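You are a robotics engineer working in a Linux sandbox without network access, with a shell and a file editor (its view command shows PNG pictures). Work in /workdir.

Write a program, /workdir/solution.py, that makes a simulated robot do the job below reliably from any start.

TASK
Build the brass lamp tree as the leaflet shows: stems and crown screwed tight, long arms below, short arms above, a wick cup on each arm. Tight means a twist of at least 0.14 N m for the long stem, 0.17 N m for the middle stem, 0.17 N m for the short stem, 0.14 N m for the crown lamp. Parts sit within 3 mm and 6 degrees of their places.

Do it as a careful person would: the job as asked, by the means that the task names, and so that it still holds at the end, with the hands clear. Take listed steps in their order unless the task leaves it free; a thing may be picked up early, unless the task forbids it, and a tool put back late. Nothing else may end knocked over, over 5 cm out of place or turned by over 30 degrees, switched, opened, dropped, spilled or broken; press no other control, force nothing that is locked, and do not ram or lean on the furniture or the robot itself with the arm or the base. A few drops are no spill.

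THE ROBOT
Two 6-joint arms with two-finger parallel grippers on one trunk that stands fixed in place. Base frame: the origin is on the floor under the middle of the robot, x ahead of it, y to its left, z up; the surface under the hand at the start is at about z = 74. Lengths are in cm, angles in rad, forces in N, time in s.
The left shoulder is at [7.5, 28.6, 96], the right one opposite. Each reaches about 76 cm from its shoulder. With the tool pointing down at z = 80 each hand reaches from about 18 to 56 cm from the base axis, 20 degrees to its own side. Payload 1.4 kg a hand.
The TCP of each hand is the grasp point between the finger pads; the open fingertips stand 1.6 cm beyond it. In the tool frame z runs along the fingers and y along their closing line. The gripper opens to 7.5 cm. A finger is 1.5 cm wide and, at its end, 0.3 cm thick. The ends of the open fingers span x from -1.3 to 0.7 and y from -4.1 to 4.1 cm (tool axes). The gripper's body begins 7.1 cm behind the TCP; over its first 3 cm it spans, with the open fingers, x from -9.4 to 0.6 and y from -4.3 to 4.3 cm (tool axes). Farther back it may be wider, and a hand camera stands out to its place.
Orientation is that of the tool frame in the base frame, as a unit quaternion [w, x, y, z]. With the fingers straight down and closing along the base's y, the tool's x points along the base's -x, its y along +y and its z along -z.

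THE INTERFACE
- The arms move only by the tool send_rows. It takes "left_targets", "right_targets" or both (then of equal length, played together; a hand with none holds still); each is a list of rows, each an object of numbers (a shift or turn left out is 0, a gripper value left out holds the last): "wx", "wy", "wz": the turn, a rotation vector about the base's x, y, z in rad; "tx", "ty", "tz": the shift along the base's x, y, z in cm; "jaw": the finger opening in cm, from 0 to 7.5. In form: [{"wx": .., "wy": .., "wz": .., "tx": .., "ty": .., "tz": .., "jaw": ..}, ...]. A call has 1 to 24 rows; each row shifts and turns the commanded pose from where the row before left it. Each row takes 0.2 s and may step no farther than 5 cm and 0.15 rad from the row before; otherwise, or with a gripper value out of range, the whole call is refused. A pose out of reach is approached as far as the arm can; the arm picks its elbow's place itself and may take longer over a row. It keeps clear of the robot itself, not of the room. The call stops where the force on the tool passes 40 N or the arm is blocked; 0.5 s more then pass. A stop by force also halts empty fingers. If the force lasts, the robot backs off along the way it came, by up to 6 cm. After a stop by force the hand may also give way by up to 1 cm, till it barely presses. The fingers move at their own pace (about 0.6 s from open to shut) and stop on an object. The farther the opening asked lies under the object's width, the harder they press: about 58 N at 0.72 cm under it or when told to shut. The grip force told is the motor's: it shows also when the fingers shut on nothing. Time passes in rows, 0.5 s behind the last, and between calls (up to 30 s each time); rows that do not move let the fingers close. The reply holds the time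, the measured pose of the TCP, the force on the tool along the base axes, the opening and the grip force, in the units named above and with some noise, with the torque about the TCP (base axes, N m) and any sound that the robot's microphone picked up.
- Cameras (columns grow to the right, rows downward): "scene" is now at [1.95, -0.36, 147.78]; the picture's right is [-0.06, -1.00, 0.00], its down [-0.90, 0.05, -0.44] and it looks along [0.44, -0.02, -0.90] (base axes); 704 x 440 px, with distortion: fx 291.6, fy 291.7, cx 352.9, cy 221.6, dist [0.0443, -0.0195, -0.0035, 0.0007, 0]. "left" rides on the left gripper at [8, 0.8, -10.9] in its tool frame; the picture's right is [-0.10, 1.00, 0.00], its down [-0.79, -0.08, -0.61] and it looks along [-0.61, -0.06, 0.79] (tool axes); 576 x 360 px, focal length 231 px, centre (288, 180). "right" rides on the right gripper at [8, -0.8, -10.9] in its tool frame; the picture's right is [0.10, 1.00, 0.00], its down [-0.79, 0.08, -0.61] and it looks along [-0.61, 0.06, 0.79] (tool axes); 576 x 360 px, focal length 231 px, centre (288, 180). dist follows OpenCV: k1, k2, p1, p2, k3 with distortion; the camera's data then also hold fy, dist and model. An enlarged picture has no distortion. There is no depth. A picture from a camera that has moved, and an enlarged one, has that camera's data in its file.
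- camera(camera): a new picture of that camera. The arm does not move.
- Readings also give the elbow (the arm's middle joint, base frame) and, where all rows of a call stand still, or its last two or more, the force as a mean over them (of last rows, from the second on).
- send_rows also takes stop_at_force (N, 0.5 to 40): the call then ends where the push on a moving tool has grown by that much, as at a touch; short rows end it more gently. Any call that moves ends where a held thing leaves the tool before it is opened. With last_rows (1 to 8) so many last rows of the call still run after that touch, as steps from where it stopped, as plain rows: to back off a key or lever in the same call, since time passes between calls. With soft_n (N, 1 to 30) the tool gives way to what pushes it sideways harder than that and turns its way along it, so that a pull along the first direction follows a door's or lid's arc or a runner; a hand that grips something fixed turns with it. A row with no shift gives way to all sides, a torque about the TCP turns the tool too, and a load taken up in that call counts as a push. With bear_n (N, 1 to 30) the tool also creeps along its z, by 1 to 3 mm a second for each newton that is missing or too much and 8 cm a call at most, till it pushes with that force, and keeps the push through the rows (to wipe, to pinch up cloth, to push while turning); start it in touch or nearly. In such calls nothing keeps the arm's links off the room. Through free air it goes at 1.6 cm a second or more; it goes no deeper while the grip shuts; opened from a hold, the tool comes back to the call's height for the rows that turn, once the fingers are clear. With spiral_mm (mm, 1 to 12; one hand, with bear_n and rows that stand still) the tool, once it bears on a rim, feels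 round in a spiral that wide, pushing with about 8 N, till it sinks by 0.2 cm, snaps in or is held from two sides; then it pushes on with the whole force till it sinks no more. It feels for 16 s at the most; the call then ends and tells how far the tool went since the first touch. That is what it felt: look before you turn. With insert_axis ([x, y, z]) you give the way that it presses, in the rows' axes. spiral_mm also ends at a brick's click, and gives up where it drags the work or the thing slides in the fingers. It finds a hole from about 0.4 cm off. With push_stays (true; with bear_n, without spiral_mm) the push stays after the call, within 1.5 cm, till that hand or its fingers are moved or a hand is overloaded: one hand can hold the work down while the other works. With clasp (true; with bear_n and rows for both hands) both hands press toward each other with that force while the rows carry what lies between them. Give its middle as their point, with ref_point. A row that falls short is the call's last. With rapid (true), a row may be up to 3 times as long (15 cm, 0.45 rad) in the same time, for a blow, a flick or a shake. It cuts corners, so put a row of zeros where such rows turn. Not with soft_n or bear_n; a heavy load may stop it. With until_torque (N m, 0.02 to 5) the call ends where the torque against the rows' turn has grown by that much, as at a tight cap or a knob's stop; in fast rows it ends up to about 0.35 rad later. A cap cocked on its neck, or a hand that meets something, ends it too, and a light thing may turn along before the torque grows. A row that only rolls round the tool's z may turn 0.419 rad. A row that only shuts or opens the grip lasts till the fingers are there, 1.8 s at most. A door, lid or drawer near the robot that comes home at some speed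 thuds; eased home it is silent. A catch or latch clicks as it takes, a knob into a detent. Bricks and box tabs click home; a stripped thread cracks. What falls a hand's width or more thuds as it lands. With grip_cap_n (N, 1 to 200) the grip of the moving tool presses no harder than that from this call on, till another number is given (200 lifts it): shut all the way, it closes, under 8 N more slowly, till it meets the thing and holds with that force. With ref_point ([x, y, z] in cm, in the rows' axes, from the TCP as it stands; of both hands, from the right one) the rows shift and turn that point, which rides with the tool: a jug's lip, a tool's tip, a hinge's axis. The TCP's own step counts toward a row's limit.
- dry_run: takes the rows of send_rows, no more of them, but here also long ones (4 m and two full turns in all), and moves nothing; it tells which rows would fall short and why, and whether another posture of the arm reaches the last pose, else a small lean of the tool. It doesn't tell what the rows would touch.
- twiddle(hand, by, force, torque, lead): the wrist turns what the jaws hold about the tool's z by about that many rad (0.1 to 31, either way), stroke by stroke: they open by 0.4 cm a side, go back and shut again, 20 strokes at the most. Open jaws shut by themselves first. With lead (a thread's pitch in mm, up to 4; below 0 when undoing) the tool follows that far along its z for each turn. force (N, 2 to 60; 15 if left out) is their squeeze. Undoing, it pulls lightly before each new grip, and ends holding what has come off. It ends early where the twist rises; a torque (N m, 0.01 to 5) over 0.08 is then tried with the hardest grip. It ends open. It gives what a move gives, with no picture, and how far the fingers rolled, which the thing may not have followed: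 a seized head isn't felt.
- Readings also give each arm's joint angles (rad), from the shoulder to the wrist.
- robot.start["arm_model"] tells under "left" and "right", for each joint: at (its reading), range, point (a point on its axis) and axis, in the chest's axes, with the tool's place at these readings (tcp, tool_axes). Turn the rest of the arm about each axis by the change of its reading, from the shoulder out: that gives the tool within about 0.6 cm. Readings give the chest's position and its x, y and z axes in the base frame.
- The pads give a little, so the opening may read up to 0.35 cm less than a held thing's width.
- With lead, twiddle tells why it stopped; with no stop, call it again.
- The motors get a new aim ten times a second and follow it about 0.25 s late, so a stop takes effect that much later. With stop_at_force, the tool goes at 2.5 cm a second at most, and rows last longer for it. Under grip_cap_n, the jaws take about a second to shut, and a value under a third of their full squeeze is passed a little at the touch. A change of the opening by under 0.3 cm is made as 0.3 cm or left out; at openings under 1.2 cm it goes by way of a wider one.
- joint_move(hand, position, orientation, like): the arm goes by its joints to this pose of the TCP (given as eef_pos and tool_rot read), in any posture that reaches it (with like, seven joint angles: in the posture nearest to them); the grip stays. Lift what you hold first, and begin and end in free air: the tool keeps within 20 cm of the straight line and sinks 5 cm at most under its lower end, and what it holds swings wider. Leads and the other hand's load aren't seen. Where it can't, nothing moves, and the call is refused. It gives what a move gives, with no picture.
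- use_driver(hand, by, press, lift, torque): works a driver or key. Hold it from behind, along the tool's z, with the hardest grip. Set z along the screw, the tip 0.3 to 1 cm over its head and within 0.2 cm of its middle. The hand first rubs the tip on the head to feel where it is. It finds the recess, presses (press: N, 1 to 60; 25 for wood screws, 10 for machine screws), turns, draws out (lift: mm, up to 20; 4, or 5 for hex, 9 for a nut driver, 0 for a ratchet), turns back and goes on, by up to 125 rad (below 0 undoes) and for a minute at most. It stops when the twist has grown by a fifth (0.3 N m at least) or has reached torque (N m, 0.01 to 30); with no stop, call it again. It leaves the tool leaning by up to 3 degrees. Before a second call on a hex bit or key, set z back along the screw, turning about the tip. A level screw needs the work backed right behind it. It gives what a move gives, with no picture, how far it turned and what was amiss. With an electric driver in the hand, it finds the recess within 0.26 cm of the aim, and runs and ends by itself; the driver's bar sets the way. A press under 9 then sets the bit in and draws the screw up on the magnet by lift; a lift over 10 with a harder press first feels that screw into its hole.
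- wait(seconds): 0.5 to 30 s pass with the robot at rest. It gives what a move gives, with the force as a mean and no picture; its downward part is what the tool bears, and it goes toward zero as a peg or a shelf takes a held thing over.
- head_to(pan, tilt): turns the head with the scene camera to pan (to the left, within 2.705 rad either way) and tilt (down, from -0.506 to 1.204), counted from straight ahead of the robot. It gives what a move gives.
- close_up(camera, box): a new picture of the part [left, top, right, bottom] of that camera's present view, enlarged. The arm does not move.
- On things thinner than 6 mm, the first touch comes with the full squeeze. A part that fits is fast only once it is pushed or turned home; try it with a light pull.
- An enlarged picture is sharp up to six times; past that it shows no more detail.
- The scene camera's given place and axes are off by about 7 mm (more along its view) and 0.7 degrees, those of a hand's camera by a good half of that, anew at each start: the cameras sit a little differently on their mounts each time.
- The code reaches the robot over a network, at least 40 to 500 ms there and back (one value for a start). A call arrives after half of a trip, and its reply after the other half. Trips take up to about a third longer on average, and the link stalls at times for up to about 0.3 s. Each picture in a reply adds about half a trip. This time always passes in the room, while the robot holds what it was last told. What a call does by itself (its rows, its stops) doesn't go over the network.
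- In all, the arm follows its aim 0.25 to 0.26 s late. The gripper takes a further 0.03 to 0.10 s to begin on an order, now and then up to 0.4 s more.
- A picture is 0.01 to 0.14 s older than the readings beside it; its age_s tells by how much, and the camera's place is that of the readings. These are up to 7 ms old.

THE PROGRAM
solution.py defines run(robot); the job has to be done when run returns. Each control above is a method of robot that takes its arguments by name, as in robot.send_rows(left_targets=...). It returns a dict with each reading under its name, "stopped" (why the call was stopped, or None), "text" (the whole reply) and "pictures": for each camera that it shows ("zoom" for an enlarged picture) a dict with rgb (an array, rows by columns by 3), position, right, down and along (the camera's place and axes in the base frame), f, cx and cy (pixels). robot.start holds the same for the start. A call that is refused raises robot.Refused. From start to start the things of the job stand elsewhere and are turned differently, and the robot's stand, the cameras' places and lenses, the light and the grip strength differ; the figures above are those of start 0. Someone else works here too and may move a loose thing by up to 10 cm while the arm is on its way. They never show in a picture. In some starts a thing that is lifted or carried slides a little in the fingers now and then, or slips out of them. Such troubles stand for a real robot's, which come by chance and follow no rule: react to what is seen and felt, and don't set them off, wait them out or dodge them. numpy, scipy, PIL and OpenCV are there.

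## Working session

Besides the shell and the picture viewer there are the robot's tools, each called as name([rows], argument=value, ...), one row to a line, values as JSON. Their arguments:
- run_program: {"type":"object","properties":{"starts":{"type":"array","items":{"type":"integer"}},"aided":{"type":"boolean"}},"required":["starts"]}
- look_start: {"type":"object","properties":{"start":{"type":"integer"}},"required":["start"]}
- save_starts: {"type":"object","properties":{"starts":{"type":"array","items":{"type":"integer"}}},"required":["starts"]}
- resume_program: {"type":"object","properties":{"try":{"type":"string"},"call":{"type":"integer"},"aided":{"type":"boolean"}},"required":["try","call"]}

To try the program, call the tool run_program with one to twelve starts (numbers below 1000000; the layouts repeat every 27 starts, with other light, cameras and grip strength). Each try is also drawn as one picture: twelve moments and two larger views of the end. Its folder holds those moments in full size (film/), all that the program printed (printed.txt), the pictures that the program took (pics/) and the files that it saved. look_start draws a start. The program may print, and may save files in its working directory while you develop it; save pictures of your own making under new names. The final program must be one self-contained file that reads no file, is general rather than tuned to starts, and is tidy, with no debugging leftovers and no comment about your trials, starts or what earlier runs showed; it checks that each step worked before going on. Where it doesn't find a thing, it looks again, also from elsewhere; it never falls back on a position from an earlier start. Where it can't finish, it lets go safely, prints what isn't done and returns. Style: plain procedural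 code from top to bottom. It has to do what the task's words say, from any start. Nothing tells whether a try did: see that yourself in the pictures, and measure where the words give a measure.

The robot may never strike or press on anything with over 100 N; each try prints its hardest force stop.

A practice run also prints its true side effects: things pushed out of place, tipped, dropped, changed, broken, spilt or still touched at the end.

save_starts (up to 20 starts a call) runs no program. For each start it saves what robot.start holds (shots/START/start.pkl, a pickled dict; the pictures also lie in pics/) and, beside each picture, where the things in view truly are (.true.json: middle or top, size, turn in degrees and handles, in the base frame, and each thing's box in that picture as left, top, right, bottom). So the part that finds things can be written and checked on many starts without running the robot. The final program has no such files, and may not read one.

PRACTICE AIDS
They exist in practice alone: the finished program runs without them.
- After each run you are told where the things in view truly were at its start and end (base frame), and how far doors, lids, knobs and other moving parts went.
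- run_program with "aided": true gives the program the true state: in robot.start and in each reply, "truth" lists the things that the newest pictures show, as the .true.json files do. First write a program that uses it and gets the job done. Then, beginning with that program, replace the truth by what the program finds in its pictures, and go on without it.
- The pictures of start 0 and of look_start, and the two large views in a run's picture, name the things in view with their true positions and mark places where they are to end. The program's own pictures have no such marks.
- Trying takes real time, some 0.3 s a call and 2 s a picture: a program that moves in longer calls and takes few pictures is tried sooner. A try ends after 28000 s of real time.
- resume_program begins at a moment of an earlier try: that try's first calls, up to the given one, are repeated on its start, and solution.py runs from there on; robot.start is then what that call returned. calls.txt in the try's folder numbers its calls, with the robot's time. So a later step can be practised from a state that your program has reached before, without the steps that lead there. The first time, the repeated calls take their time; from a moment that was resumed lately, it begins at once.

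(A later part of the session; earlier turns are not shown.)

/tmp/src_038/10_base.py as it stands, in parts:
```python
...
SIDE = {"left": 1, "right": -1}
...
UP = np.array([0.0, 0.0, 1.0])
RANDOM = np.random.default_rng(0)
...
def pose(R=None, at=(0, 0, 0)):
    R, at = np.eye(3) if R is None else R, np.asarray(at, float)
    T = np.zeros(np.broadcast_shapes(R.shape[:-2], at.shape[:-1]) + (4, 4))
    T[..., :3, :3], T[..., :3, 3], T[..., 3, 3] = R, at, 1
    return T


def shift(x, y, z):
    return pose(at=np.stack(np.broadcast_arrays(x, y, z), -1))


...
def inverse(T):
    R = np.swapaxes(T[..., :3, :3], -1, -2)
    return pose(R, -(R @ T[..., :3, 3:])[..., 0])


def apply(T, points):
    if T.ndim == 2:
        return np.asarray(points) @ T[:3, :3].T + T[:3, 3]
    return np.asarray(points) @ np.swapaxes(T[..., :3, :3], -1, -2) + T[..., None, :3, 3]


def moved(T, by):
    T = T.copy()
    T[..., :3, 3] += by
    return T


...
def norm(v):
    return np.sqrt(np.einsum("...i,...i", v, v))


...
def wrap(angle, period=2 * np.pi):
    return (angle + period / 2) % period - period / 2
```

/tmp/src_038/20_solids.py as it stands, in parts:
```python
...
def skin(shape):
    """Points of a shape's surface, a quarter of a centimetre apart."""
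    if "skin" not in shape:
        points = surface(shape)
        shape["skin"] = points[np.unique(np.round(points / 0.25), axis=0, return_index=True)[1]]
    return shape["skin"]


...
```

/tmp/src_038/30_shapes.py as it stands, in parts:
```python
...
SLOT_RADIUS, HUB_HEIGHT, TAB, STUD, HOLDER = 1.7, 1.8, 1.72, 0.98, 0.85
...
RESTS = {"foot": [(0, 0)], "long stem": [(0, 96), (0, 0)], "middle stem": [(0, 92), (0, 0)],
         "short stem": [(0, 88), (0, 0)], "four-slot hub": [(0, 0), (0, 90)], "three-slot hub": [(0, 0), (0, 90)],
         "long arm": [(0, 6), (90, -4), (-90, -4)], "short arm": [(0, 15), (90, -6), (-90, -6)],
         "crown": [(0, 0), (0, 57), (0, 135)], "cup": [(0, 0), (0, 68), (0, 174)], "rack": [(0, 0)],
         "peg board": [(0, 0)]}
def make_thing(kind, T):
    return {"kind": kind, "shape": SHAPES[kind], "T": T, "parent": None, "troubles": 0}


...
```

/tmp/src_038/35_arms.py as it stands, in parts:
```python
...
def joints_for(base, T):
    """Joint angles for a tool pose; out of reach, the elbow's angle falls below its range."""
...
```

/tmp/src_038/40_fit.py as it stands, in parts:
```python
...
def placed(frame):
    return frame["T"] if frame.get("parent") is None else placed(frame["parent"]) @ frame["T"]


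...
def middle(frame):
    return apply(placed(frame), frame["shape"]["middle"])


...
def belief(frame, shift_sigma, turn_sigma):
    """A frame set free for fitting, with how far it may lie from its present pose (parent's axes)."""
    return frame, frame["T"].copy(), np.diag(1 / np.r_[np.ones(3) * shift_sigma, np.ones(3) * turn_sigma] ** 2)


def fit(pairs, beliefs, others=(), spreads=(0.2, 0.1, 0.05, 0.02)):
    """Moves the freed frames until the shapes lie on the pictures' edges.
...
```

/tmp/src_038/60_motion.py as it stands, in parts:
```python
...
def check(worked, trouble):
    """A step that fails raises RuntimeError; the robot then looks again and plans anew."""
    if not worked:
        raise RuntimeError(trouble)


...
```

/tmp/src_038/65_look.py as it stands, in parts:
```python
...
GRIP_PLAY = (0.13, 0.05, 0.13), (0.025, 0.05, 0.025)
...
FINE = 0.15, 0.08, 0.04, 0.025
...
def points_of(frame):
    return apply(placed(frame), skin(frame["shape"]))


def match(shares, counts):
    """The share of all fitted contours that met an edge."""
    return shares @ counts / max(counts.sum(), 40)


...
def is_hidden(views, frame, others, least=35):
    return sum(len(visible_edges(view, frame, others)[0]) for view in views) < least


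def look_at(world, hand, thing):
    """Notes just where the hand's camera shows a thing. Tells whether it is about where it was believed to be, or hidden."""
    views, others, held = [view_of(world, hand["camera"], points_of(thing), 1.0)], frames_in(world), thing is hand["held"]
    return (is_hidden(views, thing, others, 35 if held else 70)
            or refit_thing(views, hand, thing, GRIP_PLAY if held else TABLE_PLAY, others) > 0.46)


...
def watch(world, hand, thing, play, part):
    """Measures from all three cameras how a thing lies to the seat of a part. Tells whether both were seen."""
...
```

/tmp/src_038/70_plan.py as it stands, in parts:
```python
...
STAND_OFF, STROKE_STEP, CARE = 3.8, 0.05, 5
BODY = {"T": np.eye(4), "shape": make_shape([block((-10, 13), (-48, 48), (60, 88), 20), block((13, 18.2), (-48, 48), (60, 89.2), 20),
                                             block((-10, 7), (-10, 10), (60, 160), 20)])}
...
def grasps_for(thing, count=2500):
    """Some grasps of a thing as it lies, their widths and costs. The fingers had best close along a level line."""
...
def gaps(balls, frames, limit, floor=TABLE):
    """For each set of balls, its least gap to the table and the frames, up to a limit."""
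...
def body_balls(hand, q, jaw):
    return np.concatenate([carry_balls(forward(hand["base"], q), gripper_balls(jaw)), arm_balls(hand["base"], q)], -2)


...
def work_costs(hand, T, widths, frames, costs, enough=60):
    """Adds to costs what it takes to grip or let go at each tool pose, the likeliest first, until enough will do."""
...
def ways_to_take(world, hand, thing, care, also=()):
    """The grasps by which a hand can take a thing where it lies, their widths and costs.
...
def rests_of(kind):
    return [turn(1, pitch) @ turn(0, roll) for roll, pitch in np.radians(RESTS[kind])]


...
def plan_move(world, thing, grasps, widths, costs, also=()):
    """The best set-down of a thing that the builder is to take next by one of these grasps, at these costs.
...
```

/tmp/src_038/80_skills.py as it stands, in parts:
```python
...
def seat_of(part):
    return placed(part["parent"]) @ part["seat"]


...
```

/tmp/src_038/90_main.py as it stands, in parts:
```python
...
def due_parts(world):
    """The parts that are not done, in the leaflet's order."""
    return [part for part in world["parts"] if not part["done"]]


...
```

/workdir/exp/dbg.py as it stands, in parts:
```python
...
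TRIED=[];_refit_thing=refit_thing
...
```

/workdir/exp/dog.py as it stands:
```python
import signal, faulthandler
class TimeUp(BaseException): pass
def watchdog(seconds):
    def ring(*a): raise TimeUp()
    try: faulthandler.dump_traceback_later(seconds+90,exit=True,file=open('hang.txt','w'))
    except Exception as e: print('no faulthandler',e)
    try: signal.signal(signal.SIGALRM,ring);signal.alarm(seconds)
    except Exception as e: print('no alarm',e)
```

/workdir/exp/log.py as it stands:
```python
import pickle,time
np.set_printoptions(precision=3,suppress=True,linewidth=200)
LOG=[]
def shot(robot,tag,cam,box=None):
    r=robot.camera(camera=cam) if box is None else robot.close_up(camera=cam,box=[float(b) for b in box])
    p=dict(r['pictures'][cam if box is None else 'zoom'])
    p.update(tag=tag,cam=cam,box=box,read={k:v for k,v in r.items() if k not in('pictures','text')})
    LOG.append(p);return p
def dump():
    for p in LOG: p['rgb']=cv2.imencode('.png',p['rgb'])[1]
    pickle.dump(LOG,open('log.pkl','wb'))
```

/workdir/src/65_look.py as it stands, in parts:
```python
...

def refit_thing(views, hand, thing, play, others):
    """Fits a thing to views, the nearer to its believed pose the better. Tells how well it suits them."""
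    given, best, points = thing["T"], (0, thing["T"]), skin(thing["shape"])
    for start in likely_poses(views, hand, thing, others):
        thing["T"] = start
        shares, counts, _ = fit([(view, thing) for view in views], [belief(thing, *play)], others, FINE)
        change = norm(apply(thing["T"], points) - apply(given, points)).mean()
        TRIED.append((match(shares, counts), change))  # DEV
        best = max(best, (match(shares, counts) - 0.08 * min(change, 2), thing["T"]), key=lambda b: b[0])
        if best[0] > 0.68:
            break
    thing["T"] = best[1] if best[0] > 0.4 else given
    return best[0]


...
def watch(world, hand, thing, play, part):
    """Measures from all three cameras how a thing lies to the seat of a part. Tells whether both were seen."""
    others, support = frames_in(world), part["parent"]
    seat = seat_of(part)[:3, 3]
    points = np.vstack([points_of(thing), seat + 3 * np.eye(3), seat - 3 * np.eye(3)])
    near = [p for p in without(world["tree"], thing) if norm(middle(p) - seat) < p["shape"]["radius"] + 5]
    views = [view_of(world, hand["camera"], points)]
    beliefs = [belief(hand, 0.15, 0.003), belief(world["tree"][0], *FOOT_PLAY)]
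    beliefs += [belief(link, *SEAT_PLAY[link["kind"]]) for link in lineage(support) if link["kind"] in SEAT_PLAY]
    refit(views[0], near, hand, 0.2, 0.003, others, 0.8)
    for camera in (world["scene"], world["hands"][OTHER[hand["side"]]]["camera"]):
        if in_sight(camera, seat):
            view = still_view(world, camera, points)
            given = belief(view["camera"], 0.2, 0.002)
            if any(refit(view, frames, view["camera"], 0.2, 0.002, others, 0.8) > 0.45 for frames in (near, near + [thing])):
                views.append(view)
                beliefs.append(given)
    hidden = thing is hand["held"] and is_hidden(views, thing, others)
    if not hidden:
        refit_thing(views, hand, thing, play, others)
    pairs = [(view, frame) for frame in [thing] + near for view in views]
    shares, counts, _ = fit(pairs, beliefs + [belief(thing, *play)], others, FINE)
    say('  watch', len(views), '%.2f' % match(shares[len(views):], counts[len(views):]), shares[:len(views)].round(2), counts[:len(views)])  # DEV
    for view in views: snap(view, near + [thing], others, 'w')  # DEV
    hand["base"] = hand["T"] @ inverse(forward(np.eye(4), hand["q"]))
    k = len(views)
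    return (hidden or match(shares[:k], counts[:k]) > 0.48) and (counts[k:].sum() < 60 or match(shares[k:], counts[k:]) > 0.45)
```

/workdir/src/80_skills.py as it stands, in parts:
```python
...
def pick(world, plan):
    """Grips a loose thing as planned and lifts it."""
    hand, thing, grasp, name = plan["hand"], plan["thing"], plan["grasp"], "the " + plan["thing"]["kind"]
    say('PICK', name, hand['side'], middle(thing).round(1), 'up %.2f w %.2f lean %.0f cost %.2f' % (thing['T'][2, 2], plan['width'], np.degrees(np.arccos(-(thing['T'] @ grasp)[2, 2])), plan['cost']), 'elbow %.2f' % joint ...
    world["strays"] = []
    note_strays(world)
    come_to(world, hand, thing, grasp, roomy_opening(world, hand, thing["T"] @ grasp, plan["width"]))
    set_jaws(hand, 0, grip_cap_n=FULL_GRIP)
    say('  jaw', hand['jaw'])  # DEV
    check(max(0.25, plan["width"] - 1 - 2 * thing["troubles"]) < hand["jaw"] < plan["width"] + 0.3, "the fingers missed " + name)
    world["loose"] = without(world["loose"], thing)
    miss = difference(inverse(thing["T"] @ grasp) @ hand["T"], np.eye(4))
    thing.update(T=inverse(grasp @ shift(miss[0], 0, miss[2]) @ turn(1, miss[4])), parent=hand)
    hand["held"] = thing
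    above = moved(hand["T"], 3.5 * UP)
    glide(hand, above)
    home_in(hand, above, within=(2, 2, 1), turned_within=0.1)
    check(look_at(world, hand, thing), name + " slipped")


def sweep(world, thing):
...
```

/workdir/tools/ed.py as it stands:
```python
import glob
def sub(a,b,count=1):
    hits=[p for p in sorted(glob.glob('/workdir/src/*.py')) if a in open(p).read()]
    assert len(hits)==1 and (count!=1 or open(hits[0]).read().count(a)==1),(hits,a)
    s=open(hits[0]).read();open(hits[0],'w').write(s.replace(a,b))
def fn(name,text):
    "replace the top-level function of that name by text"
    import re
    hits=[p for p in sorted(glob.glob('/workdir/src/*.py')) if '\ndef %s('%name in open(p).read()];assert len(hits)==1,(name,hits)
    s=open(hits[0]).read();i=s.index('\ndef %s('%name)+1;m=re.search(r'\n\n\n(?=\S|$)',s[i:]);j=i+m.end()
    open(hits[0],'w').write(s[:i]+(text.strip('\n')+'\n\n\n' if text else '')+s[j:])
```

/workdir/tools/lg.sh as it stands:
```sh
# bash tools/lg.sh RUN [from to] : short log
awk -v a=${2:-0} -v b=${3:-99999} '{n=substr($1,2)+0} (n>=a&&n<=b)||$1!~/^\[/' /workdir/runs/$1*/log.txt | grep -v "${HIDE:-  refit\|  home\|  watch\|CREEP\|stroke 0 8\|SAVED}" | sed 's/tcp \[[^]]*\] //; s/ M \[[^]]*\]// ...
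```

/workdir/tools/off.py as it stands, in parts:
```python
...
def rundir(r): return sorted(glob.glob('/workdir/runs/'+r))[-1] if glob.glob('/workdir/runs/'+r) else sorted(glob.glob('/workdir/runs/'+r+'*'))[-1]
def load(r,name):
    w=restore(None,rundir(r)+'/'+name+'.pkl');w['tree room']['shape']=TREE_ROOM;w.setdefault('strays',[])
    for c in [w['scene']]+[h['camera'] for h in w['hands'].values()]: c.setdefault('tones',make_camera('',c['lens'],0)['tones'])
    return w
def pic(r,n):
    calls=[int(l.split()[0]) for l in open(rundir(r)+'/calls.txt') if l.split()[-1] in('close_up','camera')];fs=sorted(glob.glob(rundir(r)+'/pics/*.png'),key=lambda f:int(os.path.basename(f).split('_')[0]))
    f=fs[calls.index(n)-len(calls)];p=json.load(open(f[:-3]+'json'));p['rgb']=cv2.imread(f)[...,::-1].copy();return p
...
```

View /workdir/pics/m.png

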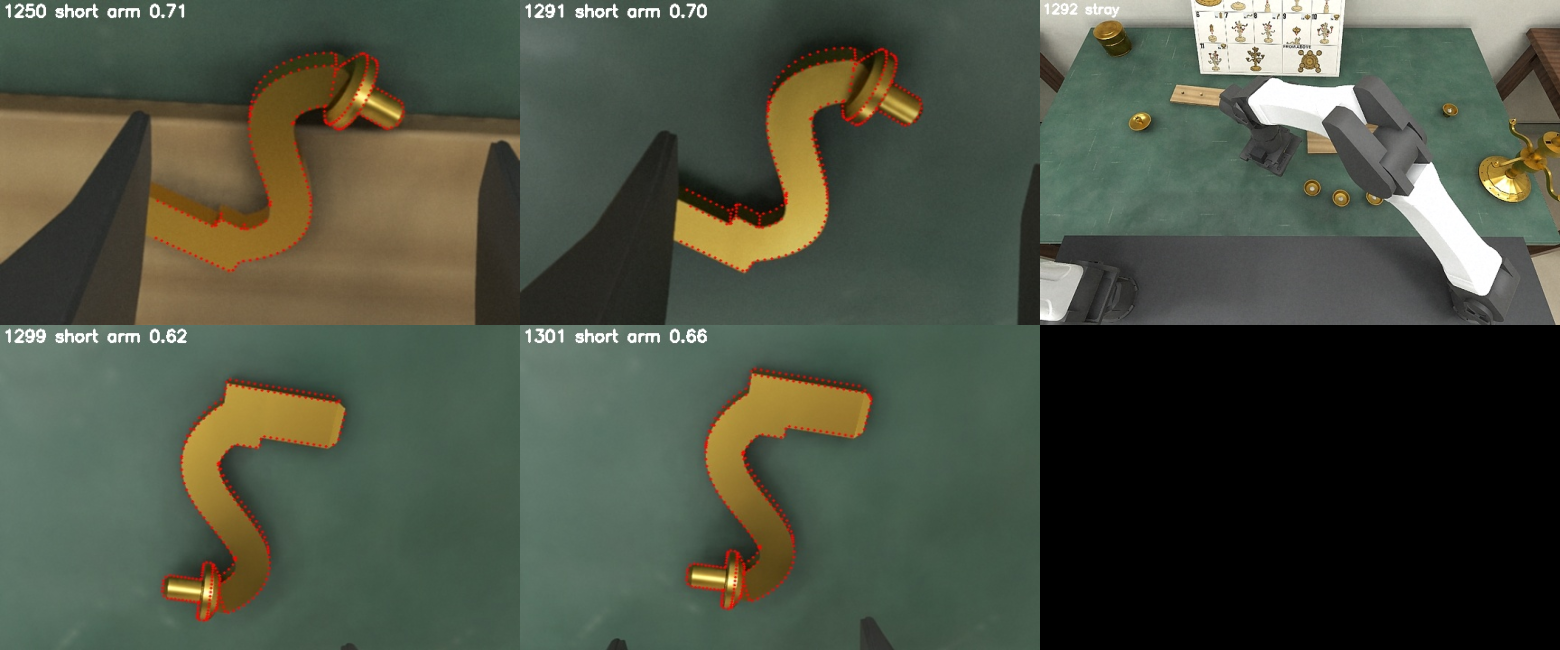

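```bash
cd /workdir && for b in 033 034 035 036 038; do python tools/st.py $b | grep "'arm'" | grep -v "'face', " | cut -c1-220; echo; done; cat > /tmp/a.py <<'E'
exec(open('/workdir/tools/off.py').read())
r='038_start111'
for k in ('k1271','k1298'):
    w=load(r,k);thing=w['in work'];b=w['builder'];kind='short arm'
    parts=[p for p in due_parts(w) if p['kind']==kind]
    goals=np.array([seat_of(p) for p in parts])
    grasps, widths, risks = grasps_for(make_thing(kind, np.eye(4)), 6000)
    costs = work_costs(b, RANDOM.choice(goals, len(grasps)) @ grasps, widths, w["tree"] + [BODY], (1 + CARE) * risks, 3000)
    costs = np.minimum(costs, np.where(grasps[:, 2, 2] < -0.35, costs.min() + risks + 1.5, np.inf))
    ready = [a[np.isfinite(costs)] for a in (grasps, widths, costs)]
    print(k,middle(thing).round(1),thing['T'][:3,:3].round(2).tolist(),'low',points_of(thing)[:,2].min().round(2),'pin z',apply(thing['T'],(4.6,0,1.5))[2].round(2),costs.min())
    for h in w['hands'].values():
        g,wd,c=ways_to_take(w,h,thing,0)
        if len(g): print(h['side'],{round(x,1):(int((abs(wd-x)<.051).sum()),round(c[abs(wd-x)<.051].min(),2)) for x in np.unique(wd.round(1))})
    for i in range(2):
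        p=plan_move(w,thing,*ready);print(p['cost'],p['hand']['side'],p['width'],p['goal'][2,2])
print(RESTS['short arm'],RESTS['long arm'],[ (apply(R,(4.6,0,1.5))[2]-apply(R,skin(thing['shape']))[:,2].min()).round(2) for R in rests_of(kind)])
E
timeout 300 python /tmp/a.py | sed 's/np.float[0-9]*//g'
```

```text
('arm', 'disc', '') 1 [('033_10', 162, ' fingers missed the long arm')]
('arm', 'disc', 'down 0.9') 3 []
('arm', 'edge flat', '') 4 [('033_10', 188, 'fingers missed the short arm'), ('033_10', 230, 'fingers missed the short arm'), ('033_10', 271, 'fingers missed the short arm'), ('033_10', 446, 'ngs are from after the stop)
('arm', 'pin flat', 'down 0.9') 1 []
('arm', 'pin', 'down 0.9') 1 [('033_10', 281, ' not stay as it was set down')]



('arm', 'pin flat', 'down 0.9') 1 []

('arm', 'disc flat', 'insert') 1 []
('arm', 'disc', 'down 0.9') 4 []
('arm', 'disc', 'insert') 8 [('038_11', 780, 'long arm is not in its place')]
('arm', 'edge flat', '') 1 [('038_11', 1291, 'fingers missed the short arm')]
('arm', 'edge flat', 'down 0.0') 7 []
('arm', 'face flat', '') 1 [('038_11', 1022, 'fingers missed the short arm')]
('arm', 'face flat', 'down 0.9') 1 [('038_11', 1076, 'the held thing left the tool')]
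('arm', 'pin flat', '') 1 [('038_10', 850, 'the held thing left the tool')]
('arm', 'pin flat', 'down 0.9') 11 []
('arm', 'pin', 'insert') 1 []

k1271 [ 45.4 -39.   74.4] [[-1.0, 0.07, -0.02], [-0.02, 0.01, 1.0], [0.07, 1.0, -0.01]] low 73.8 pin z 74.54 0.004611659434982096
right {(0.6): (13, (1.32)), (0.9): (5, (0.97)), (1.0): (6, (1.27)), (1.1): (1, (2.55)), (2.7): (4, (0.93)), (2.8): (1, (1.21)), (2.9): (2, (1.06)), (3.0): (3, (1.16)), (3.2): (1, (1.78)), (3.5): (4, (1.36)), (3.9): (1, (1.06)), (5.8): (6, (1.18))}
2.942052611425601 right 0.59 0.9659258262890683
4.464991531212285 right 3.0466065 6.089690279223575e-17
k1298 [38.7  4.7 74.5] [[0.56, -0.04, -0.83], [-0.82, 0.06, -0.56], [0.07, 1.0, 0.0]] low 73.85 pin z 74.6 0.0060401394994145765
left {(0.5): (1, (1.39)), (0.6): (24, (1.26)), (0.9): (4, (0.96)), (1.0): (5, (2.26)), (1.1): (3, (2.63)), (2.4): (3, (1.87)), (2.5): (9, (1.49)), (2.6): (3, (1.59)), (2.7): (4, (1.23)), (2.8): (3, (1.27)), (2.9): (7, (1.15)), (3.0): (11, (0.89)), (3.2): (1, (1.49)), (3.3): (1, (1.36)), (3.4): (2, (1.45)), (3.5): (3, (1.33)), (3.6): (1, (1.56)), (3.9): (4, (0.9)), (5.5): (2, (1.36)), (5.8): (8, (0.97)), (5.9): (1, (1.11))}
right {(0.6): (27, (1.24)), (0.9): (5, (1.01)), (1.0): (1, (3.03)), (2.3): (2, (1.91)), (2.4): (5, (1.93)), (2.5): (4, (1.49)), (2.6): (12, (1.5)), (2.7): (13, (1.23)), (2.8): (9, (1.19)), (2.9): (8, (1.01)), (3.0): (15, (0.94)), (3.1): (1, (1.06)), (3.2): (6, (1.62)), (3.3): (1, (1.41)), (3.5): (10, (1.27)), (3.6): (1, (1.58)), (3.7): (3, (1.41)), (3.8): (2, (1.29)), (3.9): (4, (1.15)), (5.5): (1, (1.39)), (5.8): (5, (0.99))}
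4.593788388945368 right 2.9872296 6.089690279223575e-17
4.466693821888424 left 3.025005 6.089690279223575e-17
[(0, 15), (90, -6), (-90, -6)] [(0, 6), (90, -4), (-90, -4)] [(2.01), (0.78), (0.78)]
```

```bash
cd /workdir && grep "TROUBLE" runs/038_start122/log.txt | cut -c1-70; f(){ HIDE='SAVED\|restate\|CREEP\|refit\|STRAY\|closer\|home\|thing' W=100 bash tools/lg.sh $1 $2 $3 | grep -v "^ \|^Trace\|^<" | awk '/watch/{if(w++>1)next} /over/{next} {print}' | sed 's/jaw 0.4[0-9] //; s/^\[[0-9]* [0-9]*s\]//'; }; f 038_start111 769 986; grep "PICK the long arm\|INSERT long arm" runs/038_start122/log.txt | cut -c1-120
```

```text
[69 104s] TROUBLE the cup had to be swept into reach
[309 483s] TROUBLE the middle stem is not where it was
[1179 1630s] TROUBLE the long arm does not go in
[1571 2065s] TROUBLE the long arm does not go in
[1910 2476s] TROUBLE the right arm was stopped: stopped in row 7 (righ
 jaw 0.42
 INSERT long arm lean 7
 lookout 4 101 3.34 hid 0.74 [ 45. 11. 113.]
 watch 3 0.83 [0. 0.73 0.74] [ 0. 78. 89.]
 watch 3 0.83 [0. 0.7 0.76] [ 0. 50. 129.]
 down [-0.1 0.2 -1.7] [ 4. 6. -2.] F [-2.6, 2.1, 2.6]
 seen [-0.3 0.3 -0.7] [ 2. 3. -2.] F [-2.6, 2.1, 2.6]
 down [ 0.8 0.2 -0.5] [-4. 1. -2.] F [-3.4, 2.9, 4.6]
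 seen [0.8 0.4 0.5] [-8. -1. -1.] F [-3.4, 2.9, 4.6]
 down [-0.2 0.2 -2.1] [4. 2. 2.] F [-1.5, 1.2, 3.5]
 seen [-0.4 0.7 -1.3] [ 4. -2. -2.] F [-1.5, 1.2, 3.5]
 down [-0.6 -0.9 -1.5] [3. 9. 2.] F [-4.2, 4.0, 2.3]
 seen [-0.6 -0.7 -0.7] [12. 0. 6.] F [-4.2, 4.0, 2.3]
 down [0.9 0.1 0.1] [-1. 6. 2.] F [-2.1, 2.4, 1.7]
 seen [2.2 0.4 0.3] [-11. -5. 4.] F [-2.1, 2.4, 1.7]
 down [-0.6 -0.5 -1.6] [-1. 16. -2.] F [-4.8, 5.5, 4.2]
 seen [-0.6 -0.5 -1.3] [ 7. -0. 4.] F [-4.8, 5.5, 4.2]
 down [1.6 1.6 0.4] [-1. 10. 1.] F [-4.7, 5.5, 4.3]
 seen [1.5 2.2 1.1] [ 9. -7. -0.] F [-4.7, 5.5, 4.3]
 down [-0.8 -0.6 -1.5] [ 2. -11. -10.] F [-4.3, 4.6, 3.1]
 seen [-0.3 -0.7 -0.7] [ 9. -16. -11.] F [-4.3, 4.6, 3.1]
 down [ 0.5 -2.1 0.1] [ 2. -6. -4.] F [-3.9, 4.9, 4.3]
 seen [ 0.8 -1.8 0.7] [-8. -6. -7.] F [-3.9, 4.9, 4.3]
 down [-0.3 1.8 0.9] [ -2. 6. -19.] F [-4.9, 5.2, 3.9]
 seen [-0.2 2.2 1.2] [ -3. 8. -20.] F [-4.9, 5.2, 3.9]
 TROUBLE the long arm does not go in
[661 1026s] PICK the long arm right [ 36.5 -21.2  75.4] up 0.99 w 0.50 lean 11 cost 0.02 elbow 1.98
[674 1049s] INSERT long arm lean 5
[710 1083s] PICK the long arm right [54.5 -9.4 76.2] up 0.99 w 0.50 lean 56 cost 0.43 elbow 1.62
[728 1111s] INSERT long arm lean 49
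[766 1153s] PICK the long arm right [63.6  2.6 75.5] up 0.99 w 0.50 lean 56 cost 0.84 elbow 0.99
[783 1180s] INSERT long arm lean 49
[833 1238s] PICK the long arm left [63.6 -5.4 75.4] up 0.99 w 0.50 lean 51 cost 1.61 elbow 1.16
[853 1265s] PICK the long arm right [ 42.4 -24.4  75.5] up 0.99 w 0.50 lean 10 cost 0.03 elbow 1.55
[870 1294s] INSERT long arm lean 7
[1248 1707s] PICK the long arm right [ 33.6 -29.4  75.4] up 0.99 w 0.50 lean 14 cost 0.23 elbow 2.07
[1260 1721s] INSERT long arm lean 7
[1638 2141s] PICK the long arm right [ 33.9 -28.2  75.5] up 0.99 w 0.50 lean 8 cost 0.21 elbow 2.36
[1650 2157s] INSERT long arm lean 2
```

```bash
cd /workdir && f(){ HIDE='SAVED\|restate\|CREEP\|refit\|STRAY\|closer\|home\|thing' W=100 bash tools/lg.sh $1 $2 $3 | grep -v "^ \|^Trace\|^<" | awk '/watch/{if(w++>1)next} /over|seen/{next} {print}' | sed 's/jaw 0.4[0-9] //; s/^\[[0-9]* [0-9]*s\]//'; }; f 038_start122 871 1179; f 038_start122 1651 1780; cat > /tmp/a.py <<'E'
exec(open('/workdir/tools/off.py').read())
import re
for d in sorted(glob.glob('/workdir/runs/03[78]_*')):
    r=os.path.basename(d);ks=sorted(int(os.path.basename(f)[1:-4]) for f in glob.glob(d+'/k*.pkl'));L=open(d+'/log.txt').read()
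    for m in re.finditer(r'\[(\d+) \d+s\] INSERT long arm lean (\d+)(.*?)(PICK|TROUBLE)',L,re.S):
        downs=re.findall(r'\[(\d+) \d+s\]\s+down',m.group(3))
        if not downs: continue
        k=[x for x in ks if x>=int(downs[0])]
        w=load(r,'k%d'%k[0]);h=w['builder'];t=h['held']
        part=min((p for p in due_parts(w) if p['kind']==t['kind']),key=lambda p:norm((seat_of(p)-placed(t))[:3,3]))
        T=moved(seat_of(part)@inverse(t['T']),1.6*UP);q=joints_for(h['base'],T)
        g=inverse(t['T']);cnt=re.findall(r'watch \d [\d.]+ \[.*?\] \[\s*(\d+)',m.group(3))
        rel=np.degrees(wrap(np.arctan2(*seat_of(part)[1::-1,0])-q[0]))*SIDE[h['side']]
        if len(downs)>1 or int(cnt[1])<20: print(r[:3]+r[9:],m.group(1),'downs',len(downs),'gap %.2f'%gaps(body_balls(h,q,h['jaw']),w['tree'],3),'tcp',g[:3,3].round(1)[::2],'x',g[:3,0].round(2)[::2],'seen',cnt[1],'dir %.0f'%rel)
E
timeout 500 python /tmp/a.py
```

```text
 lookout 19 124 2.86 hid 0.57 [ 53. 9. 112.]
 watch 3 0.84 [0. 0. 0.83] [ 0. 0. 243.]
 watch 3 0.84 [0. 0. 0.83] [ 0. 0. 265.]
 down [ 1. -0.4 -1.9] [ 4. 1. -4.] F [-3.5, 2.3, 2.5]
 down [ 1.6 0.7 -1.3] [ 3. -6. -2.] F [-3.8, 1.8, 2.2]
 down [ 1.4 5.3 -1.5] [ 17. -20. 0.] F [-4.9, 0.9, 1.2]
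 down [-0.5 -1.8 -1.9] [ 3. -2. 0.] F [-4.3, 3.0, 3.8]
 down [ 0.9 1.4 -0.9] [-4. -5. -0.] F [-2.6, -0.2, 2.4]
 down [ 2. 1.6 -1.2] [ 3. -9. 3.] F [-3.5, 1.8, 2.9]
 down [ 1.8 1.3 -1.4] [ 6. -6. 1.] F [-4.4, 1.6, 2.8]
 down [ 2.9 1.9 -1.8] [ -4. -27. 3.] F [-4.1, -1.3, 3.4]
 down [ 3.5 -4.3 -2. ] [-12. -5. 0.] F [-5.0, -0.4, 3.5]
 down [-2.5 8.7 -1.1] [ -6. -19. 5.] F [0.9, 1.0, 4.2]
 TROUBLE the long arm does not go in
 lookout 27 113 3.06 hid 0.69 [ 52. 13. 111.]
 watch 3 0.83 [0. 0. 0.84] [ 0. 0. 228.]
 watch 3 0.83 [0. 0. 0.84] [ 0. 0. 281.]
 down [ 2.4 0.8 -1. ] [-2. -0. 7.] F [-4.2, 0.6, 3.4]
 down [ 1.4 -0.4 -4.8] [ 5. 17. 4.] F [-1.6, 1.3, 0.2]
 pushed [ 3. -0.1 -18.3] [-5. -6. -4.] F [7.4, -6.1, -0.2]
 SEAT long arm [ 0.3 0.3 -0.1] [-3. 31. 1.]
 PICK the short arm right [ 48.4 -37.4 75.2] up 0.96 w 0.50 lean 1 cost 0.02 elbow 1.31
 jaw 0.42
 INSERT short arm lean 18
 lookout 0 98 1.74 hid 0.34 [ 52. 13. 111.]
 down [-0.7 -0.3 -6.8] [11. 23. 3.] F [-2.9, 1.7, -1.3]
 pushed [ 0.1 -0.1 -17.4] [-6. -2. -7.] F [5.3, -3.8, 4.2]
 SEAT short arm [ 0. -0.4 0.2] [-4. 40. 1.]
 PICK the short arm right [ 57. -31.8 76. ] up 0.96 w 0.50 lean 23 cost 0.21 elbow 1.21
 jaw 0.46
 INSERT short arm lean 8
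 lookout 0 109 1.74 hid 0.33 [ 52. 13. 111.]
037102 528 downs 2 gap 0.59 tcp [1.9 2.4] x [-1.    0.09] seen 0 dir -39
037102 595 downs 2 gap 0.04 tcp [2.6 2.2] x [ 0.77 -0.64] seen 169 dir -123
037102 742 downs 3 gap 3.00 tcp [7.7 1.7] x [ 0.35 -0.45] seen 300 dir 27
037104 638 downs 1 gap 0.67 tcp [1.9 1.8] x [-0.99  0.13] seen 0 dir -33
037104 682 downs 1 gap 0.36 tcp [2.  2.4] x [-1.   -0.05] seen 0 dir 39
037104 731 downs 1 gap 1.66 tcp [2.8 2.2] x [-0.96  0.28] seen 0 dir -110
037104 777 downs 5 gap 0.52 tcp [2.8 1.9] x [ 0.7  -0.71] seen 168 dir 117
0372015 561 downs 1 gap 0.86 tcp [2.3 2.2] x [-1.    0.06] seen 0 dir 40
0372015 629 downs 1 gap 0.91 tcp [2.4 2.4] x [-1.    0.06] seen 0 dir -31
03778 652 downs 1 gap 0.58 tcp [2.  2.2] x [-1.    0.07] seen 0 dir -40
03778 703 downs 1 gap 1.73 tcp [2.7 2.2] x [-0.83  0.55] seen 7 dir 100
03778 752 downs 4 gap 0.61 tcp [2.9 2.3] x [ 0.73 -0.69] seen 174 dir -122
03778 894 downs 1 gap 0.54 tcp [1.9 2.3] x [-1.    0.07] seen 0 dir 31
03779 536 downs 1 gap 0.52 tcp [1.9 2.3] x [-1.    0.07] seen 0 dir -41
03779 647 downs 6 gap 0.67 tcp [2.  2.2] x [-1.    0.09] seen 0 dir 30
03779 844 downs 1 gap 2.07 tcp [3.2 2.1] x [-0.94  0.35] seen 12 dir 103
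03779 906 downs 6 gap 0.38 tcp [1.9 1.8] x [-1. -0.] seen 0 dir 31
03779 1095 downs 6 gap 0.41 tcp [1.9 1.6] x [-1. -0.] seen 0 dir 31
03780 590 downs 1 gap 1.45 tcp [2.6 2. ] x [-0.96  0.27] seen 0 dir 31
03780 720 downs 1 gap 0.60 tcp [2.  2.5] x [-1.    0.07] seen 0 dir -36
03783 606 downs 1 gap 0.62 tcp [2.2 2.1] x [-1.   -0.03] seen 0 dir 33
03783 648 downs 1 gap 1.58 tcp [2.5 2.2] x [-0.88  0.47] seen 0 dir 102
03783 719 downs 1 gap 1.10 tcp [2.4 2.1] x [-0.99  0.14] seen 0 dir -38
03788 643 downs 2 gap 0.98 tcp [2.2 2.3] x [-0.99  0.16] seen 0 dir -36
03788 839 downs 1 gap 0.50 tcp [1.9 1.9] x [-1.    0.07] seen 0 dir 34
03793 682 downs 1 gap 0.26 tcp [1.7 2.5] x [-1.    0.04] seen 0 dir 35
03793 765 downs 1 gap 0.84 tcp [2.3 2.2] x [-1.    0.06] seen 0 dir -37
03793 848 downs 1 gap 1.66 tcp [2.6 2.2] x [-0.88  0.48] seen 7 dir 105
03794 675 downs 1 gap 0.93 tcp [2.3 1.7] x [-1.    0.06] seen 0 dir 37
03794 745 downs 1 gap 0.49 tcp [2.  2.4] x [-1.  0.] seen 0 dir -35
03794 821 downs 1 gap 2.00 tcp [3. 2.] x [-0.91  0.41] seen 11 dir 110
03795 534 downs 1 gap 0.88 tcp [2.3 2.3] x [-1.    0.09] seen 0 dir 40
03795 810 downs 1 gap 0.51 tcp [1.9 2. ] x [-1.    0.01] seen 0 dir -32
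03799 996 downs 1 gap 0.33 tcp [1.8 1.9] x [-1. -0.] seen 0 dir 33
03799 1062 downs 1 gap 1.72 tcp [3. 2.] x [-0.97  0.26] seen 0 dir -36
038108 615 downs 1 gap 1.38 tcp [2.8 2.1] x [-1.   0.1] seen 0 dir -36
038108 955 downs 1 gap 1.72 tcp [2.7 2.2] x [-0.84  0.54] seen 11 dir 105
038109 617 downs 2 gap 0.63 tcp [2.9 2. ] x [ 0.7  -0.71] seen 177 dir 109
038109 762 downs 1 gap 0.42 tcp [1.9 2.5] x [-1.  0.] seen 0 dir -42
038110 634 downs 1 gap 0.80 tcp [2.2 2.5] x [-1.    0.07] seen 0 dir -41
038110 686 downs 1 gap 0.90 tcp [2.4 2.3] x [-1.    0.05] seen 0 dir 31
038110 766 downs 1 gap 1.53 tcp [2.6 2.2] x [-0.91  0.41] seen 7 dir 103
038111 736 downs 1 gap 0.05 tcp [2.1 2.1] x [-0.98 -0.18] seen 0 dir -44
038111 781 downs 10 gap 0.59 tcp [2.  1.8] x [-1.    0.03] seen 0 dir 33
038111 1060 downs 1 gap 0.73 tcp [2.5 2. ] x [-1.   -0.07] seen 0 dir 34
038112 675 downs 1 gap 0.48 tcp [1.9 2.1] x [-1.    0.03] seen 0 dir -33
038112 717 downs 9 gap 0.40 tcp [1.9 2.2] x [-1.    0.04] seen 0 dir 36
038113 587 downs 1 gap 1.17 tcp [2.7 2.2] x [-1.    0.03] seen 0 dir -37
038113 635 downs 9 gap 0.55 tcp [1.9 1.9] x [-1.    0.08] seen 0 dir 33
038114 629 downs 1 gap 0.93 tcp [2.3 2.4] x [-1.    0.07] seen 0 dir -37
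038114 675 downs 2 gap 1.62 tcp [2.6 2.2] x [-0.83  0.56] seen 14 dir 99
038114 759 downs 1 gap 0.18 tcp [1.7 2. ] x [-1.    0.01] seen 0 dir 34
038114 831 downs 6 gap 1.22 tcp [3.5 1.8] x [ 0.72 -0.69] seen 153 dir -116
038116 690 downs 1 gap 0.72 tcp [2.1 2.4] x [-1.    0.03] seen 0 dir -40
038116 943 downs 2 gap 1.85 tcp [3. 2.] x [-0.95  0.31] seen 0 dir -118
038117 642 downs 1 gap 0.14 tcp [1.9 2.1] x [-1.   -0.09] seen 0 dir -47
038117 684 downs 1 gap 0.78 tcp [2.  2.2] x [-0.99  0.15] seen 0 dir 26
038117 730 downs 1 gap 0.48 tcp [2.5 2. ] x [-0.99 -0.13] seen 0 dir 114
038118 510 downs 1 gap 0.53 tcp [2.1 2.3] x [-1.   -0.02] seen 0 dir -26
038118 568 downs 1 gap 0.42 tcp [2.  2.3] x [-1.   -0.02] seen 0 dir 47
038118 698 downs 1 gap 1.06 tcp [2.2 2. ] x [-0.98  0.22] seen 0 dir -103
038121 613 downs 1 gap 0.68 tcp [2.1 2.3] x [-1.    0.07] seen 0 dir -39
038121 686 downs 1 gap 0.53 tcp [2.3 2. ] x [-1.   -0.08] seen 0 dir 35
038121 755 downs 3 gap 0.97 tcp [3.4 1.9] x [ 0.74 -0.67] seen 172 dir -119
038122 674 downs 1 gap 0.92 tcp [2.3 2.4] x [-1.    0.07] seen 0 dir -40
038122 783 downs 2 gap 1.40 tcp [3.5 1.1] x [ 0.65 -0.76] seen 155 dir 102
038122 870 downs 10 gap 0.55 tcp [2.  2.3] x [-1.    0.05] seen 0 dir 31
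038122 1260 downs 10 gap 1.28 tcp [2.7 1.8] x [-0.99  0.12] seen 0 dir 29
038122 1650 downs 2 gap 0.84 tcp [2.6 2.1] x [-1.   -0.04] seen 0 dir 31
```

```bash
cd /workdir && cat > /tmp/a.py <<'E'
exec(open('/workdir/tools/off.py').read())
import re
def dev(t,t0):
    g=inverse(t['T']);s=np.sign(g[1,1]);y=s*g[:3,1]
    d=(inverse(t0['T'])@t['T']@shift(0,0,-TAB))[:3,3]
    return [round(1e3*y[0]),round(1e3*y[2]),round(10*s*(t['T']@shift(0,0,-TAB))[1,3],1),round(10*d[0],1)]
good=[]
for d in sorted(glob.glob('/workdir/runs/03[78]_*')):
    r=os.path.basename(d);ks=sorted(int(os.path.basename(f)[1:-4]) for f in glob.glob(d+'/k*.pkl'));L=open(d+'/log.txt').read()
    for m in re.finditer(r'\[(\d+) \d+s\] INSERT long arm lean (\d+)(.*?)(PICK|TROUBLE)',L,re.S):
        downs=re.findall(r'\[(\d+) \d+s\]\s+down',m.group(3))
        if not downs: continue
        cnt=re.findall(r'watch \d [\d.]+ \[.*?\] \[\s*(\d+)',m.group(3))
        h0=load(r,'k%d'%[x for x in ks if x>int(m.group(1))][0])['builder'];t0=h0['held']
        if h0['jaw']>0.5: continue
        ts=[load(r,'k%d'%[x for x in ks if x>=int(n)][0])['builder']['held'] for n in downs[:1]+downs[1:][len(downs)//2:][:1]+downs[1:][-1:]]
        if len(downs)>2: print(r[:3]+r[9:],m.group(1),'downs',len(downs),cnt[1],dev(t0,t0),[dev(t,t0) for t in ts])
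        else: good.append([int(cnt[1])]+dev(t0,t0)+dev(ts[0],t0))
good=np.array(good)
for sel in (good[:,0]<20,good[:,0]>=20): print(sel.sum(),good[sel].mean(0).round(1),good[sel].std(0).round(1))
E
timeout 500 python /tmp/a.py | sed 's/np.float64//g'; sed -n '/^def belief/,/^def likely_shifts/p' src/40_fit.py
```

```text
037104 777 downs 5 168 [-2, 19, (-0.5), (-0.0)] [[1, -8, (0.1), (-0.7)], [-1, -10, (0.2), (-0.3)], [-1, -10, (0.2), (-0.3)]]
03778 752 downs 4 174 [-6, -24, (0.8), (0.0)] [[-1, -18, (0.4), (-0.6)], [1, -13, (0.2), (-0.7)], [1, -13, (0.2), (-0.7)]]
03779 647 downs 6 0 [8, -9, (0.2), (-0.0)] [[-8, 8, (0.2), (-1.1)], [-7, 13, (0.2), (-1.3)], [-6, 11, (0.2), (-1.2)]]
03779 906 downs 6 0 [8, 16, (-0.4), (0.0)] [[-4, 11, (-0.0), (-0.7)], [-4, 16, (0.2), (-1.4)], [-4, 7, (0.1), (-1.1)]]
03779 1095 downs 6 0 [8, 1, (0.0), (0.0)] [[-4, 18, (-0.1), (-1.4)], [-5, 20, (0.0), (-1.4)], [-5, 15, (0.1), (-1.5)]]
038111 781 downs 10 0 [10, -20, (0.9), (0.0)] [[-1, 9, (-0.1), (-3.0)], [0, 26, (-0.1), (-3.6)], [-1, 12, (-0.3), (-3.3)]]
038112 717 downs 9 0 [-9, -8, (0.6), (-0.0)] [[2, 14, (-2.3), (2.4)], [-2, 17, (-0.7), (0.8)], [-3, 18, (-2.1), (1.7)]]
038113 635 downs 9 0 [5, 18, (-0.4), (-0.0)] [[35, 43, (-1.7), (0.3)], [42, 37, (-2.5), (0.2)], [45, 41, (-2.7), (0.2)]]
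038114 831 downs 6 153 [-1, 13, (0.2), (0.0)] [[3, -4, (0.2), (0.2)], [3, -6, (0.2), (0.2)], [3, -5, (0.2), (0.1)]]
038121 755 downs 3 172 [-5, 14, (-0.4), (-0.0)] [[-1, 16, (-0.4), (1.7)], [1, 16, (-0.4), (1.8)], [1, 16, (-0.4), (1.8)]]
038122 870 downs 10 0 [2, 21, (-0.5), (-0.0)] [[2, 18, (-0.9), (0.1)], [3, 7, (-1.3), (0.6)], [6, 6, (-0.2), (-0.9)]]
038122 1260 downs 10 0 [6, 12, (-0.3), (0.0)] [[4, 19, (-1.0), (0.4)], [12, 16, (-0.7), (-0.3)], [10, 20, (-1.9), (0.7)]]
53 [ 1.3  2.5  5.3 -0.   0.   1.4  8.9 -0.2 -0.2] [ 3.5  4.5 11.5  0.3  0.   5.1 14.2  0.5  0.5]
29 [161.6  -0.7  -0.7  -0.1   0.   -2.7  -7.3   0.2  -0.6] [13.8  3.1  9.8  0.3  0.   3.3  6.3  0.2  0.6]
def belief(frame, shift_sigma, turn_sigma):
    """A frame set free for fitting, with how far it may lie from its present pose (parent's axes)."""
    return frame, frame["T"].copy(), np.diag(1 / np.r_[np.ones(3) * shift_sigma, np.ones(3) * turn_sigma] ** 2)


def fit(pairs, beliefs, others=(), spreads=(0.2, 0.1, 0.05, 0.02)):
    """Moves the freed frames until the shapes lie on the pictures' edges.

    pairs are (view, frame); spreads are the search widths in cm, pass by pass. Returns for each pair the
    share of its visible contour that met an edge and the number of its points, and the poses' covariance.
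    """
    index = {id(frame): 6 * k for k, (frame, _, _) in enumerate(beliefs)}
    size = 6 * len(beliefs)
    for spread in spreads:
        terms = []
        for k, (view, frame) in enumerate(pairs):
            edges = visible_edges(view, frame, others)
            if len(edges[0]) >= 6:
                _, pixels, normals, gain = edge_geometry(view, frame, edges)
                width = max(0.8, spread * np.median(norm(gain)))
                is_rim = against_background(view, frame, edges, pixels, normals, others)
                terms.append((k, edges, pixels, width, *edge_candidates(view, pixels, normals, is_rim, width)))
        shares, counts = np.zeros(len(pairs)), np.zeros(len(pairs))
        for narrowing in (1.0, 0.8, 0.6):
            hessian, gradient = np.zeros((size, size)), np.zeros(size)
            for frame, expected, information in beliefs:
                part = slice(index[id(frame)], index[id(frame)] + 6)
                hessian[part, part] += information
                gradient[part] += information @ difference(expected, frame["T"])
            for k, edges, first_pixels, width, offsets, strengths in terms:
                view, frame = pairs[k]
                points, pixels, normals, gain = edge_geometry(view, frame, edges)
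                errors = offsets - np.sum((pixels - first_pixels) * normals, 1)[:, None]
                odds = strengths ** 2 * np.exp(-0.5 * (errors / max(width * narrowing, 0.7)) ** 2)
                total = odds.sum(1)
                trust = total / (total + 0.03)
                shares[k], counts[k] = trust.mean(), len(trust)
                error = (odds * errors).sum(1) / (total + 1e-9)
                scale = np.median(norm(gain))
                weight = trust / max(width * 0.7, 1.0, 0.035 * scale) ** 2 / max(1, len(trust) / 120)
                blocks, columns = [], []
                moving, watching = lineage(frame), lineage(view["camera"])
                for sign, chain, shared in ((1, moving, watching), (-1, watching, moving)):
                    for link in chain:
                        if id(link) in index and not any(link is s for s in shared):
                            axes = np.eye(3) if link.get("parent") is None else placed(link["parent"])[:3, :3]
                            lever = np.cross(points - placed(link)[:3, 3], gain)
                            blocks += [sign * gain @ axes, sign * lever @ axes]
                            columns += range(index[id(link)], index[id(link)] + 6)
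                if blocks:
                    J = np.hstack(blocks)
                    rim = weight * (norm(edges[2]) > 0)  # a silhouette may look a little too wide all round
                    weighted = J.T * weight - np.outer(J.T @ rim, rim) / (rim.sum() + (0.02 * scale) ** -2)
                    hessian[np.ix_(columns, columns)] += weighted @ J
                    gradient[columns] += weighted @ error
            step = np.linalg.solve(hessian, gradient)
            for frame, _, _ in beliefs:
                frame["T"] = nudged(frame["T"], step[index[id(frame)]:][:6])
    return shares, counts, np.linalg.inv(hessian)


def likely_shifts(view, frames, others, reach, count=2):
```

```bash
cd /workdir && python - <<'E'
exec(open('/workdir/tools/ed.py').read())
sub('''    hidden = thing is hand["held"] and is_hidden(views, thing, others)
    if not hidden:
        refit_thing(views, hand, thing, play, others)
    pairs = [(view, frame) for frame in [thing] + near for view in views]
    shares, counts, _ = fit(pairs, beliefs + [belief(thing, *play)], others, FINE)
''','''    if thing is hand["held"]:
        thing["T"] = thing["gripped"]
    given, hidden = belief(thing, *play), thing is hand["held"] and is_hidden(views, thing, others)
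    if not hidden:
        refit_thing(views, hand, thing, play, others)
    if way_gone(thing, given[1]) > 0.25:
        given, thing["gripped"] = belief(thing, *play), thing["T"]
    pairs = [(view, frame) for frame in [thing] + near for view in views]
    shares, counts, _ = fit(pairs, beliefs + [given], others, FINE)
''')
sub('''    """Measures from all three cameras how a thing lies to the seat of a part. Tells whether both were seen."""''','''    """Measures from all three cameras how a thing lies to the seat of a part. Tells whether both were seen.

    A held thing is expected as it was gripped, until it is seen to have slipped.
    """''')
sub('''def refit_thing(views, hand, thing, play, others):''','''def way_gone(thing, T):
    """How far a thing's points lie, on average, from where they were in that pose."""
    return norm(apply(thing["T"] - T, skin(thing["shape"]))).mean()


def refit_thing(views, hand, thing, play, others):''')
sub('''    given, best, points = thing["T"], (0, thing["T"]), skin(thing["shape"])
''','''    given, best = thing["T"], (0, thing["T"])
''')
sub('''        change = norm(apply(thing["T"], points) - apply(given, points)).mean()
        TRIED.append((match(shares, counts), change))  # DEV
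''','''        TRIED.append((match(shares, counts), way_gone(thing, given)))  # DEV
''')
sub('''0.08 * min(change, 2)''','''0.08 * min(way_gone(thing, given), 2)''')
sub('''    check(look_at(world, hand, thing), name + " slipped")
''','''    check(look_at(world, hand, thing), name + " slipped")
    thing["gripped"] = thing["T"]
''')
E
cat > /tmp/a.py <<'E'
exec(open('/workdir/tools/off.py').read())
import re
say=lambda *a:None;snap=lambda *a,**k:None;save=lambda *a:None
def dev(t,t0):
    g=inverse(t['T']);s=np.sign(g[1,1]);y=s*g[:3,1]
    d=(inverse(t0['T'])@t['T']@shift(0,0,-TAB))[:3,3]
    return [round(1e3*y[0]),round(1e3*y[2]),round(10*s*(t['T']@shift(0,0,-TAB))[1,3],1),round(10*d[0],1)]
class R:
    def close_up(s,**k): s.n+=1;return {'pictures':{'zoom':pic(s.r,s.n)}}
def replay(r,k,t0):
    w=load(r,'k%d'%k);h=w['builder'];t=h['held'];rb=w['robot']=R();rb.r,rb.n=r,k;t['gripped']=t0['T']
    part=min((p for p in due_parts(w) if p['kind']==t['kind']),key=lambda p:norm((seat_of(p)-placed(t))[:3,3]))
    watch(w,h,t,GRIP_PLAY,part);return t
for r,n in (('037_start79',647),('037_start79',906),('037_start79',1095),('038_start111',781),('038_start112',717),('038_start113',635),('038_start122',870),('038_start122',1260),('038_start121',755),('038_start110',686),('038_start118',568)):
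    d=rundir(r);ks=sorted(int(os.path.basename(f)[1:-4]) for f in glob.glob(d+'/k*.pkl'));ks=[k for k in ks if k>n]
    t0=load(r,'k%d'%ks[0])['builder']['held']
    print(r,n,dev(t0,t0),[dev(replay(r,k,t0),t0) for k in ks[:3]])
E
timeout 500 python /tmp/a.py | sed 's/np.float64//g; s/[()]//g'
```

```text
037_start79 647 [8, -9, 0.2, -0.0] [[-14, 2, 0.3, -1.0], [-8, 6, 0.1, -0.7], [-7, 8, 0.2, -1.0]]
037_start79 906 [8, 16, -0.4, 0.0] [[1, 11, -0.3, -0.6], [-2, 10, -0.3, -0.4], [-2, 1, -0.2, -0.2]]
037_start79 1095 [8, 1, 0.0, 0.0] [[-3, 7, -0.0, -0.8], [-2, 14, -0.2, -0.8], [-2, 13, -0.2, -1.1]]
038_start111 781 [10, -20, 0.9, 0.0] [[-4, 12, 0.1, -3.2], [-1, 9, -0.1, -2.8], [-1, 8, -0.1, -3.0]]
038_start112 717 [-9, -8, 0.6, -0.0] [[2, 0, -1.7, 2.0], [-5, 14, -0.8, 1.1], [0, 14, -1.6, 1.7]]
038_start113 635 [5, 18, -0.4, -0.0] [[22, 35, -0.8, 0.3], [27, 43, -1.2, 0.2], [26, 42, -1.3, 0.3]]
038_start122 870 [2, 21, -0.5, -0.0] [[2, 18, -0.5, -0.4], [1, 20, -0.7, -0.2], [2, 18, -0.5, -0.2]]
038_start122 1260 [6, 12, -0.3, 0.0] [[3, 15, -0.6, -0.1], [5, 20, -0.6, 0.1], [3, 18, -0.6, 0.0]]
038_start121 755 [-5, 14, -0.4, -0.0] [[-1, 14, -0.4, 1.4], [-1, 15, -0.4, 1.4], [-1, 16, -0.4, 1.6]]
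038_start110 686 [8, 12, -0.3, -0.0] [[5, 9, 0.1, -0.6], [5, 5, -0.1, -0.4], [3, 7, 0.2, -0.8]]
038_start118 568 [8, 2, 0.1, 0.0] [[8, 17, -0.2, -0.3], [-1, 21, -0.3, -0.3], [1, 20, -0.3, -0.3]]
```

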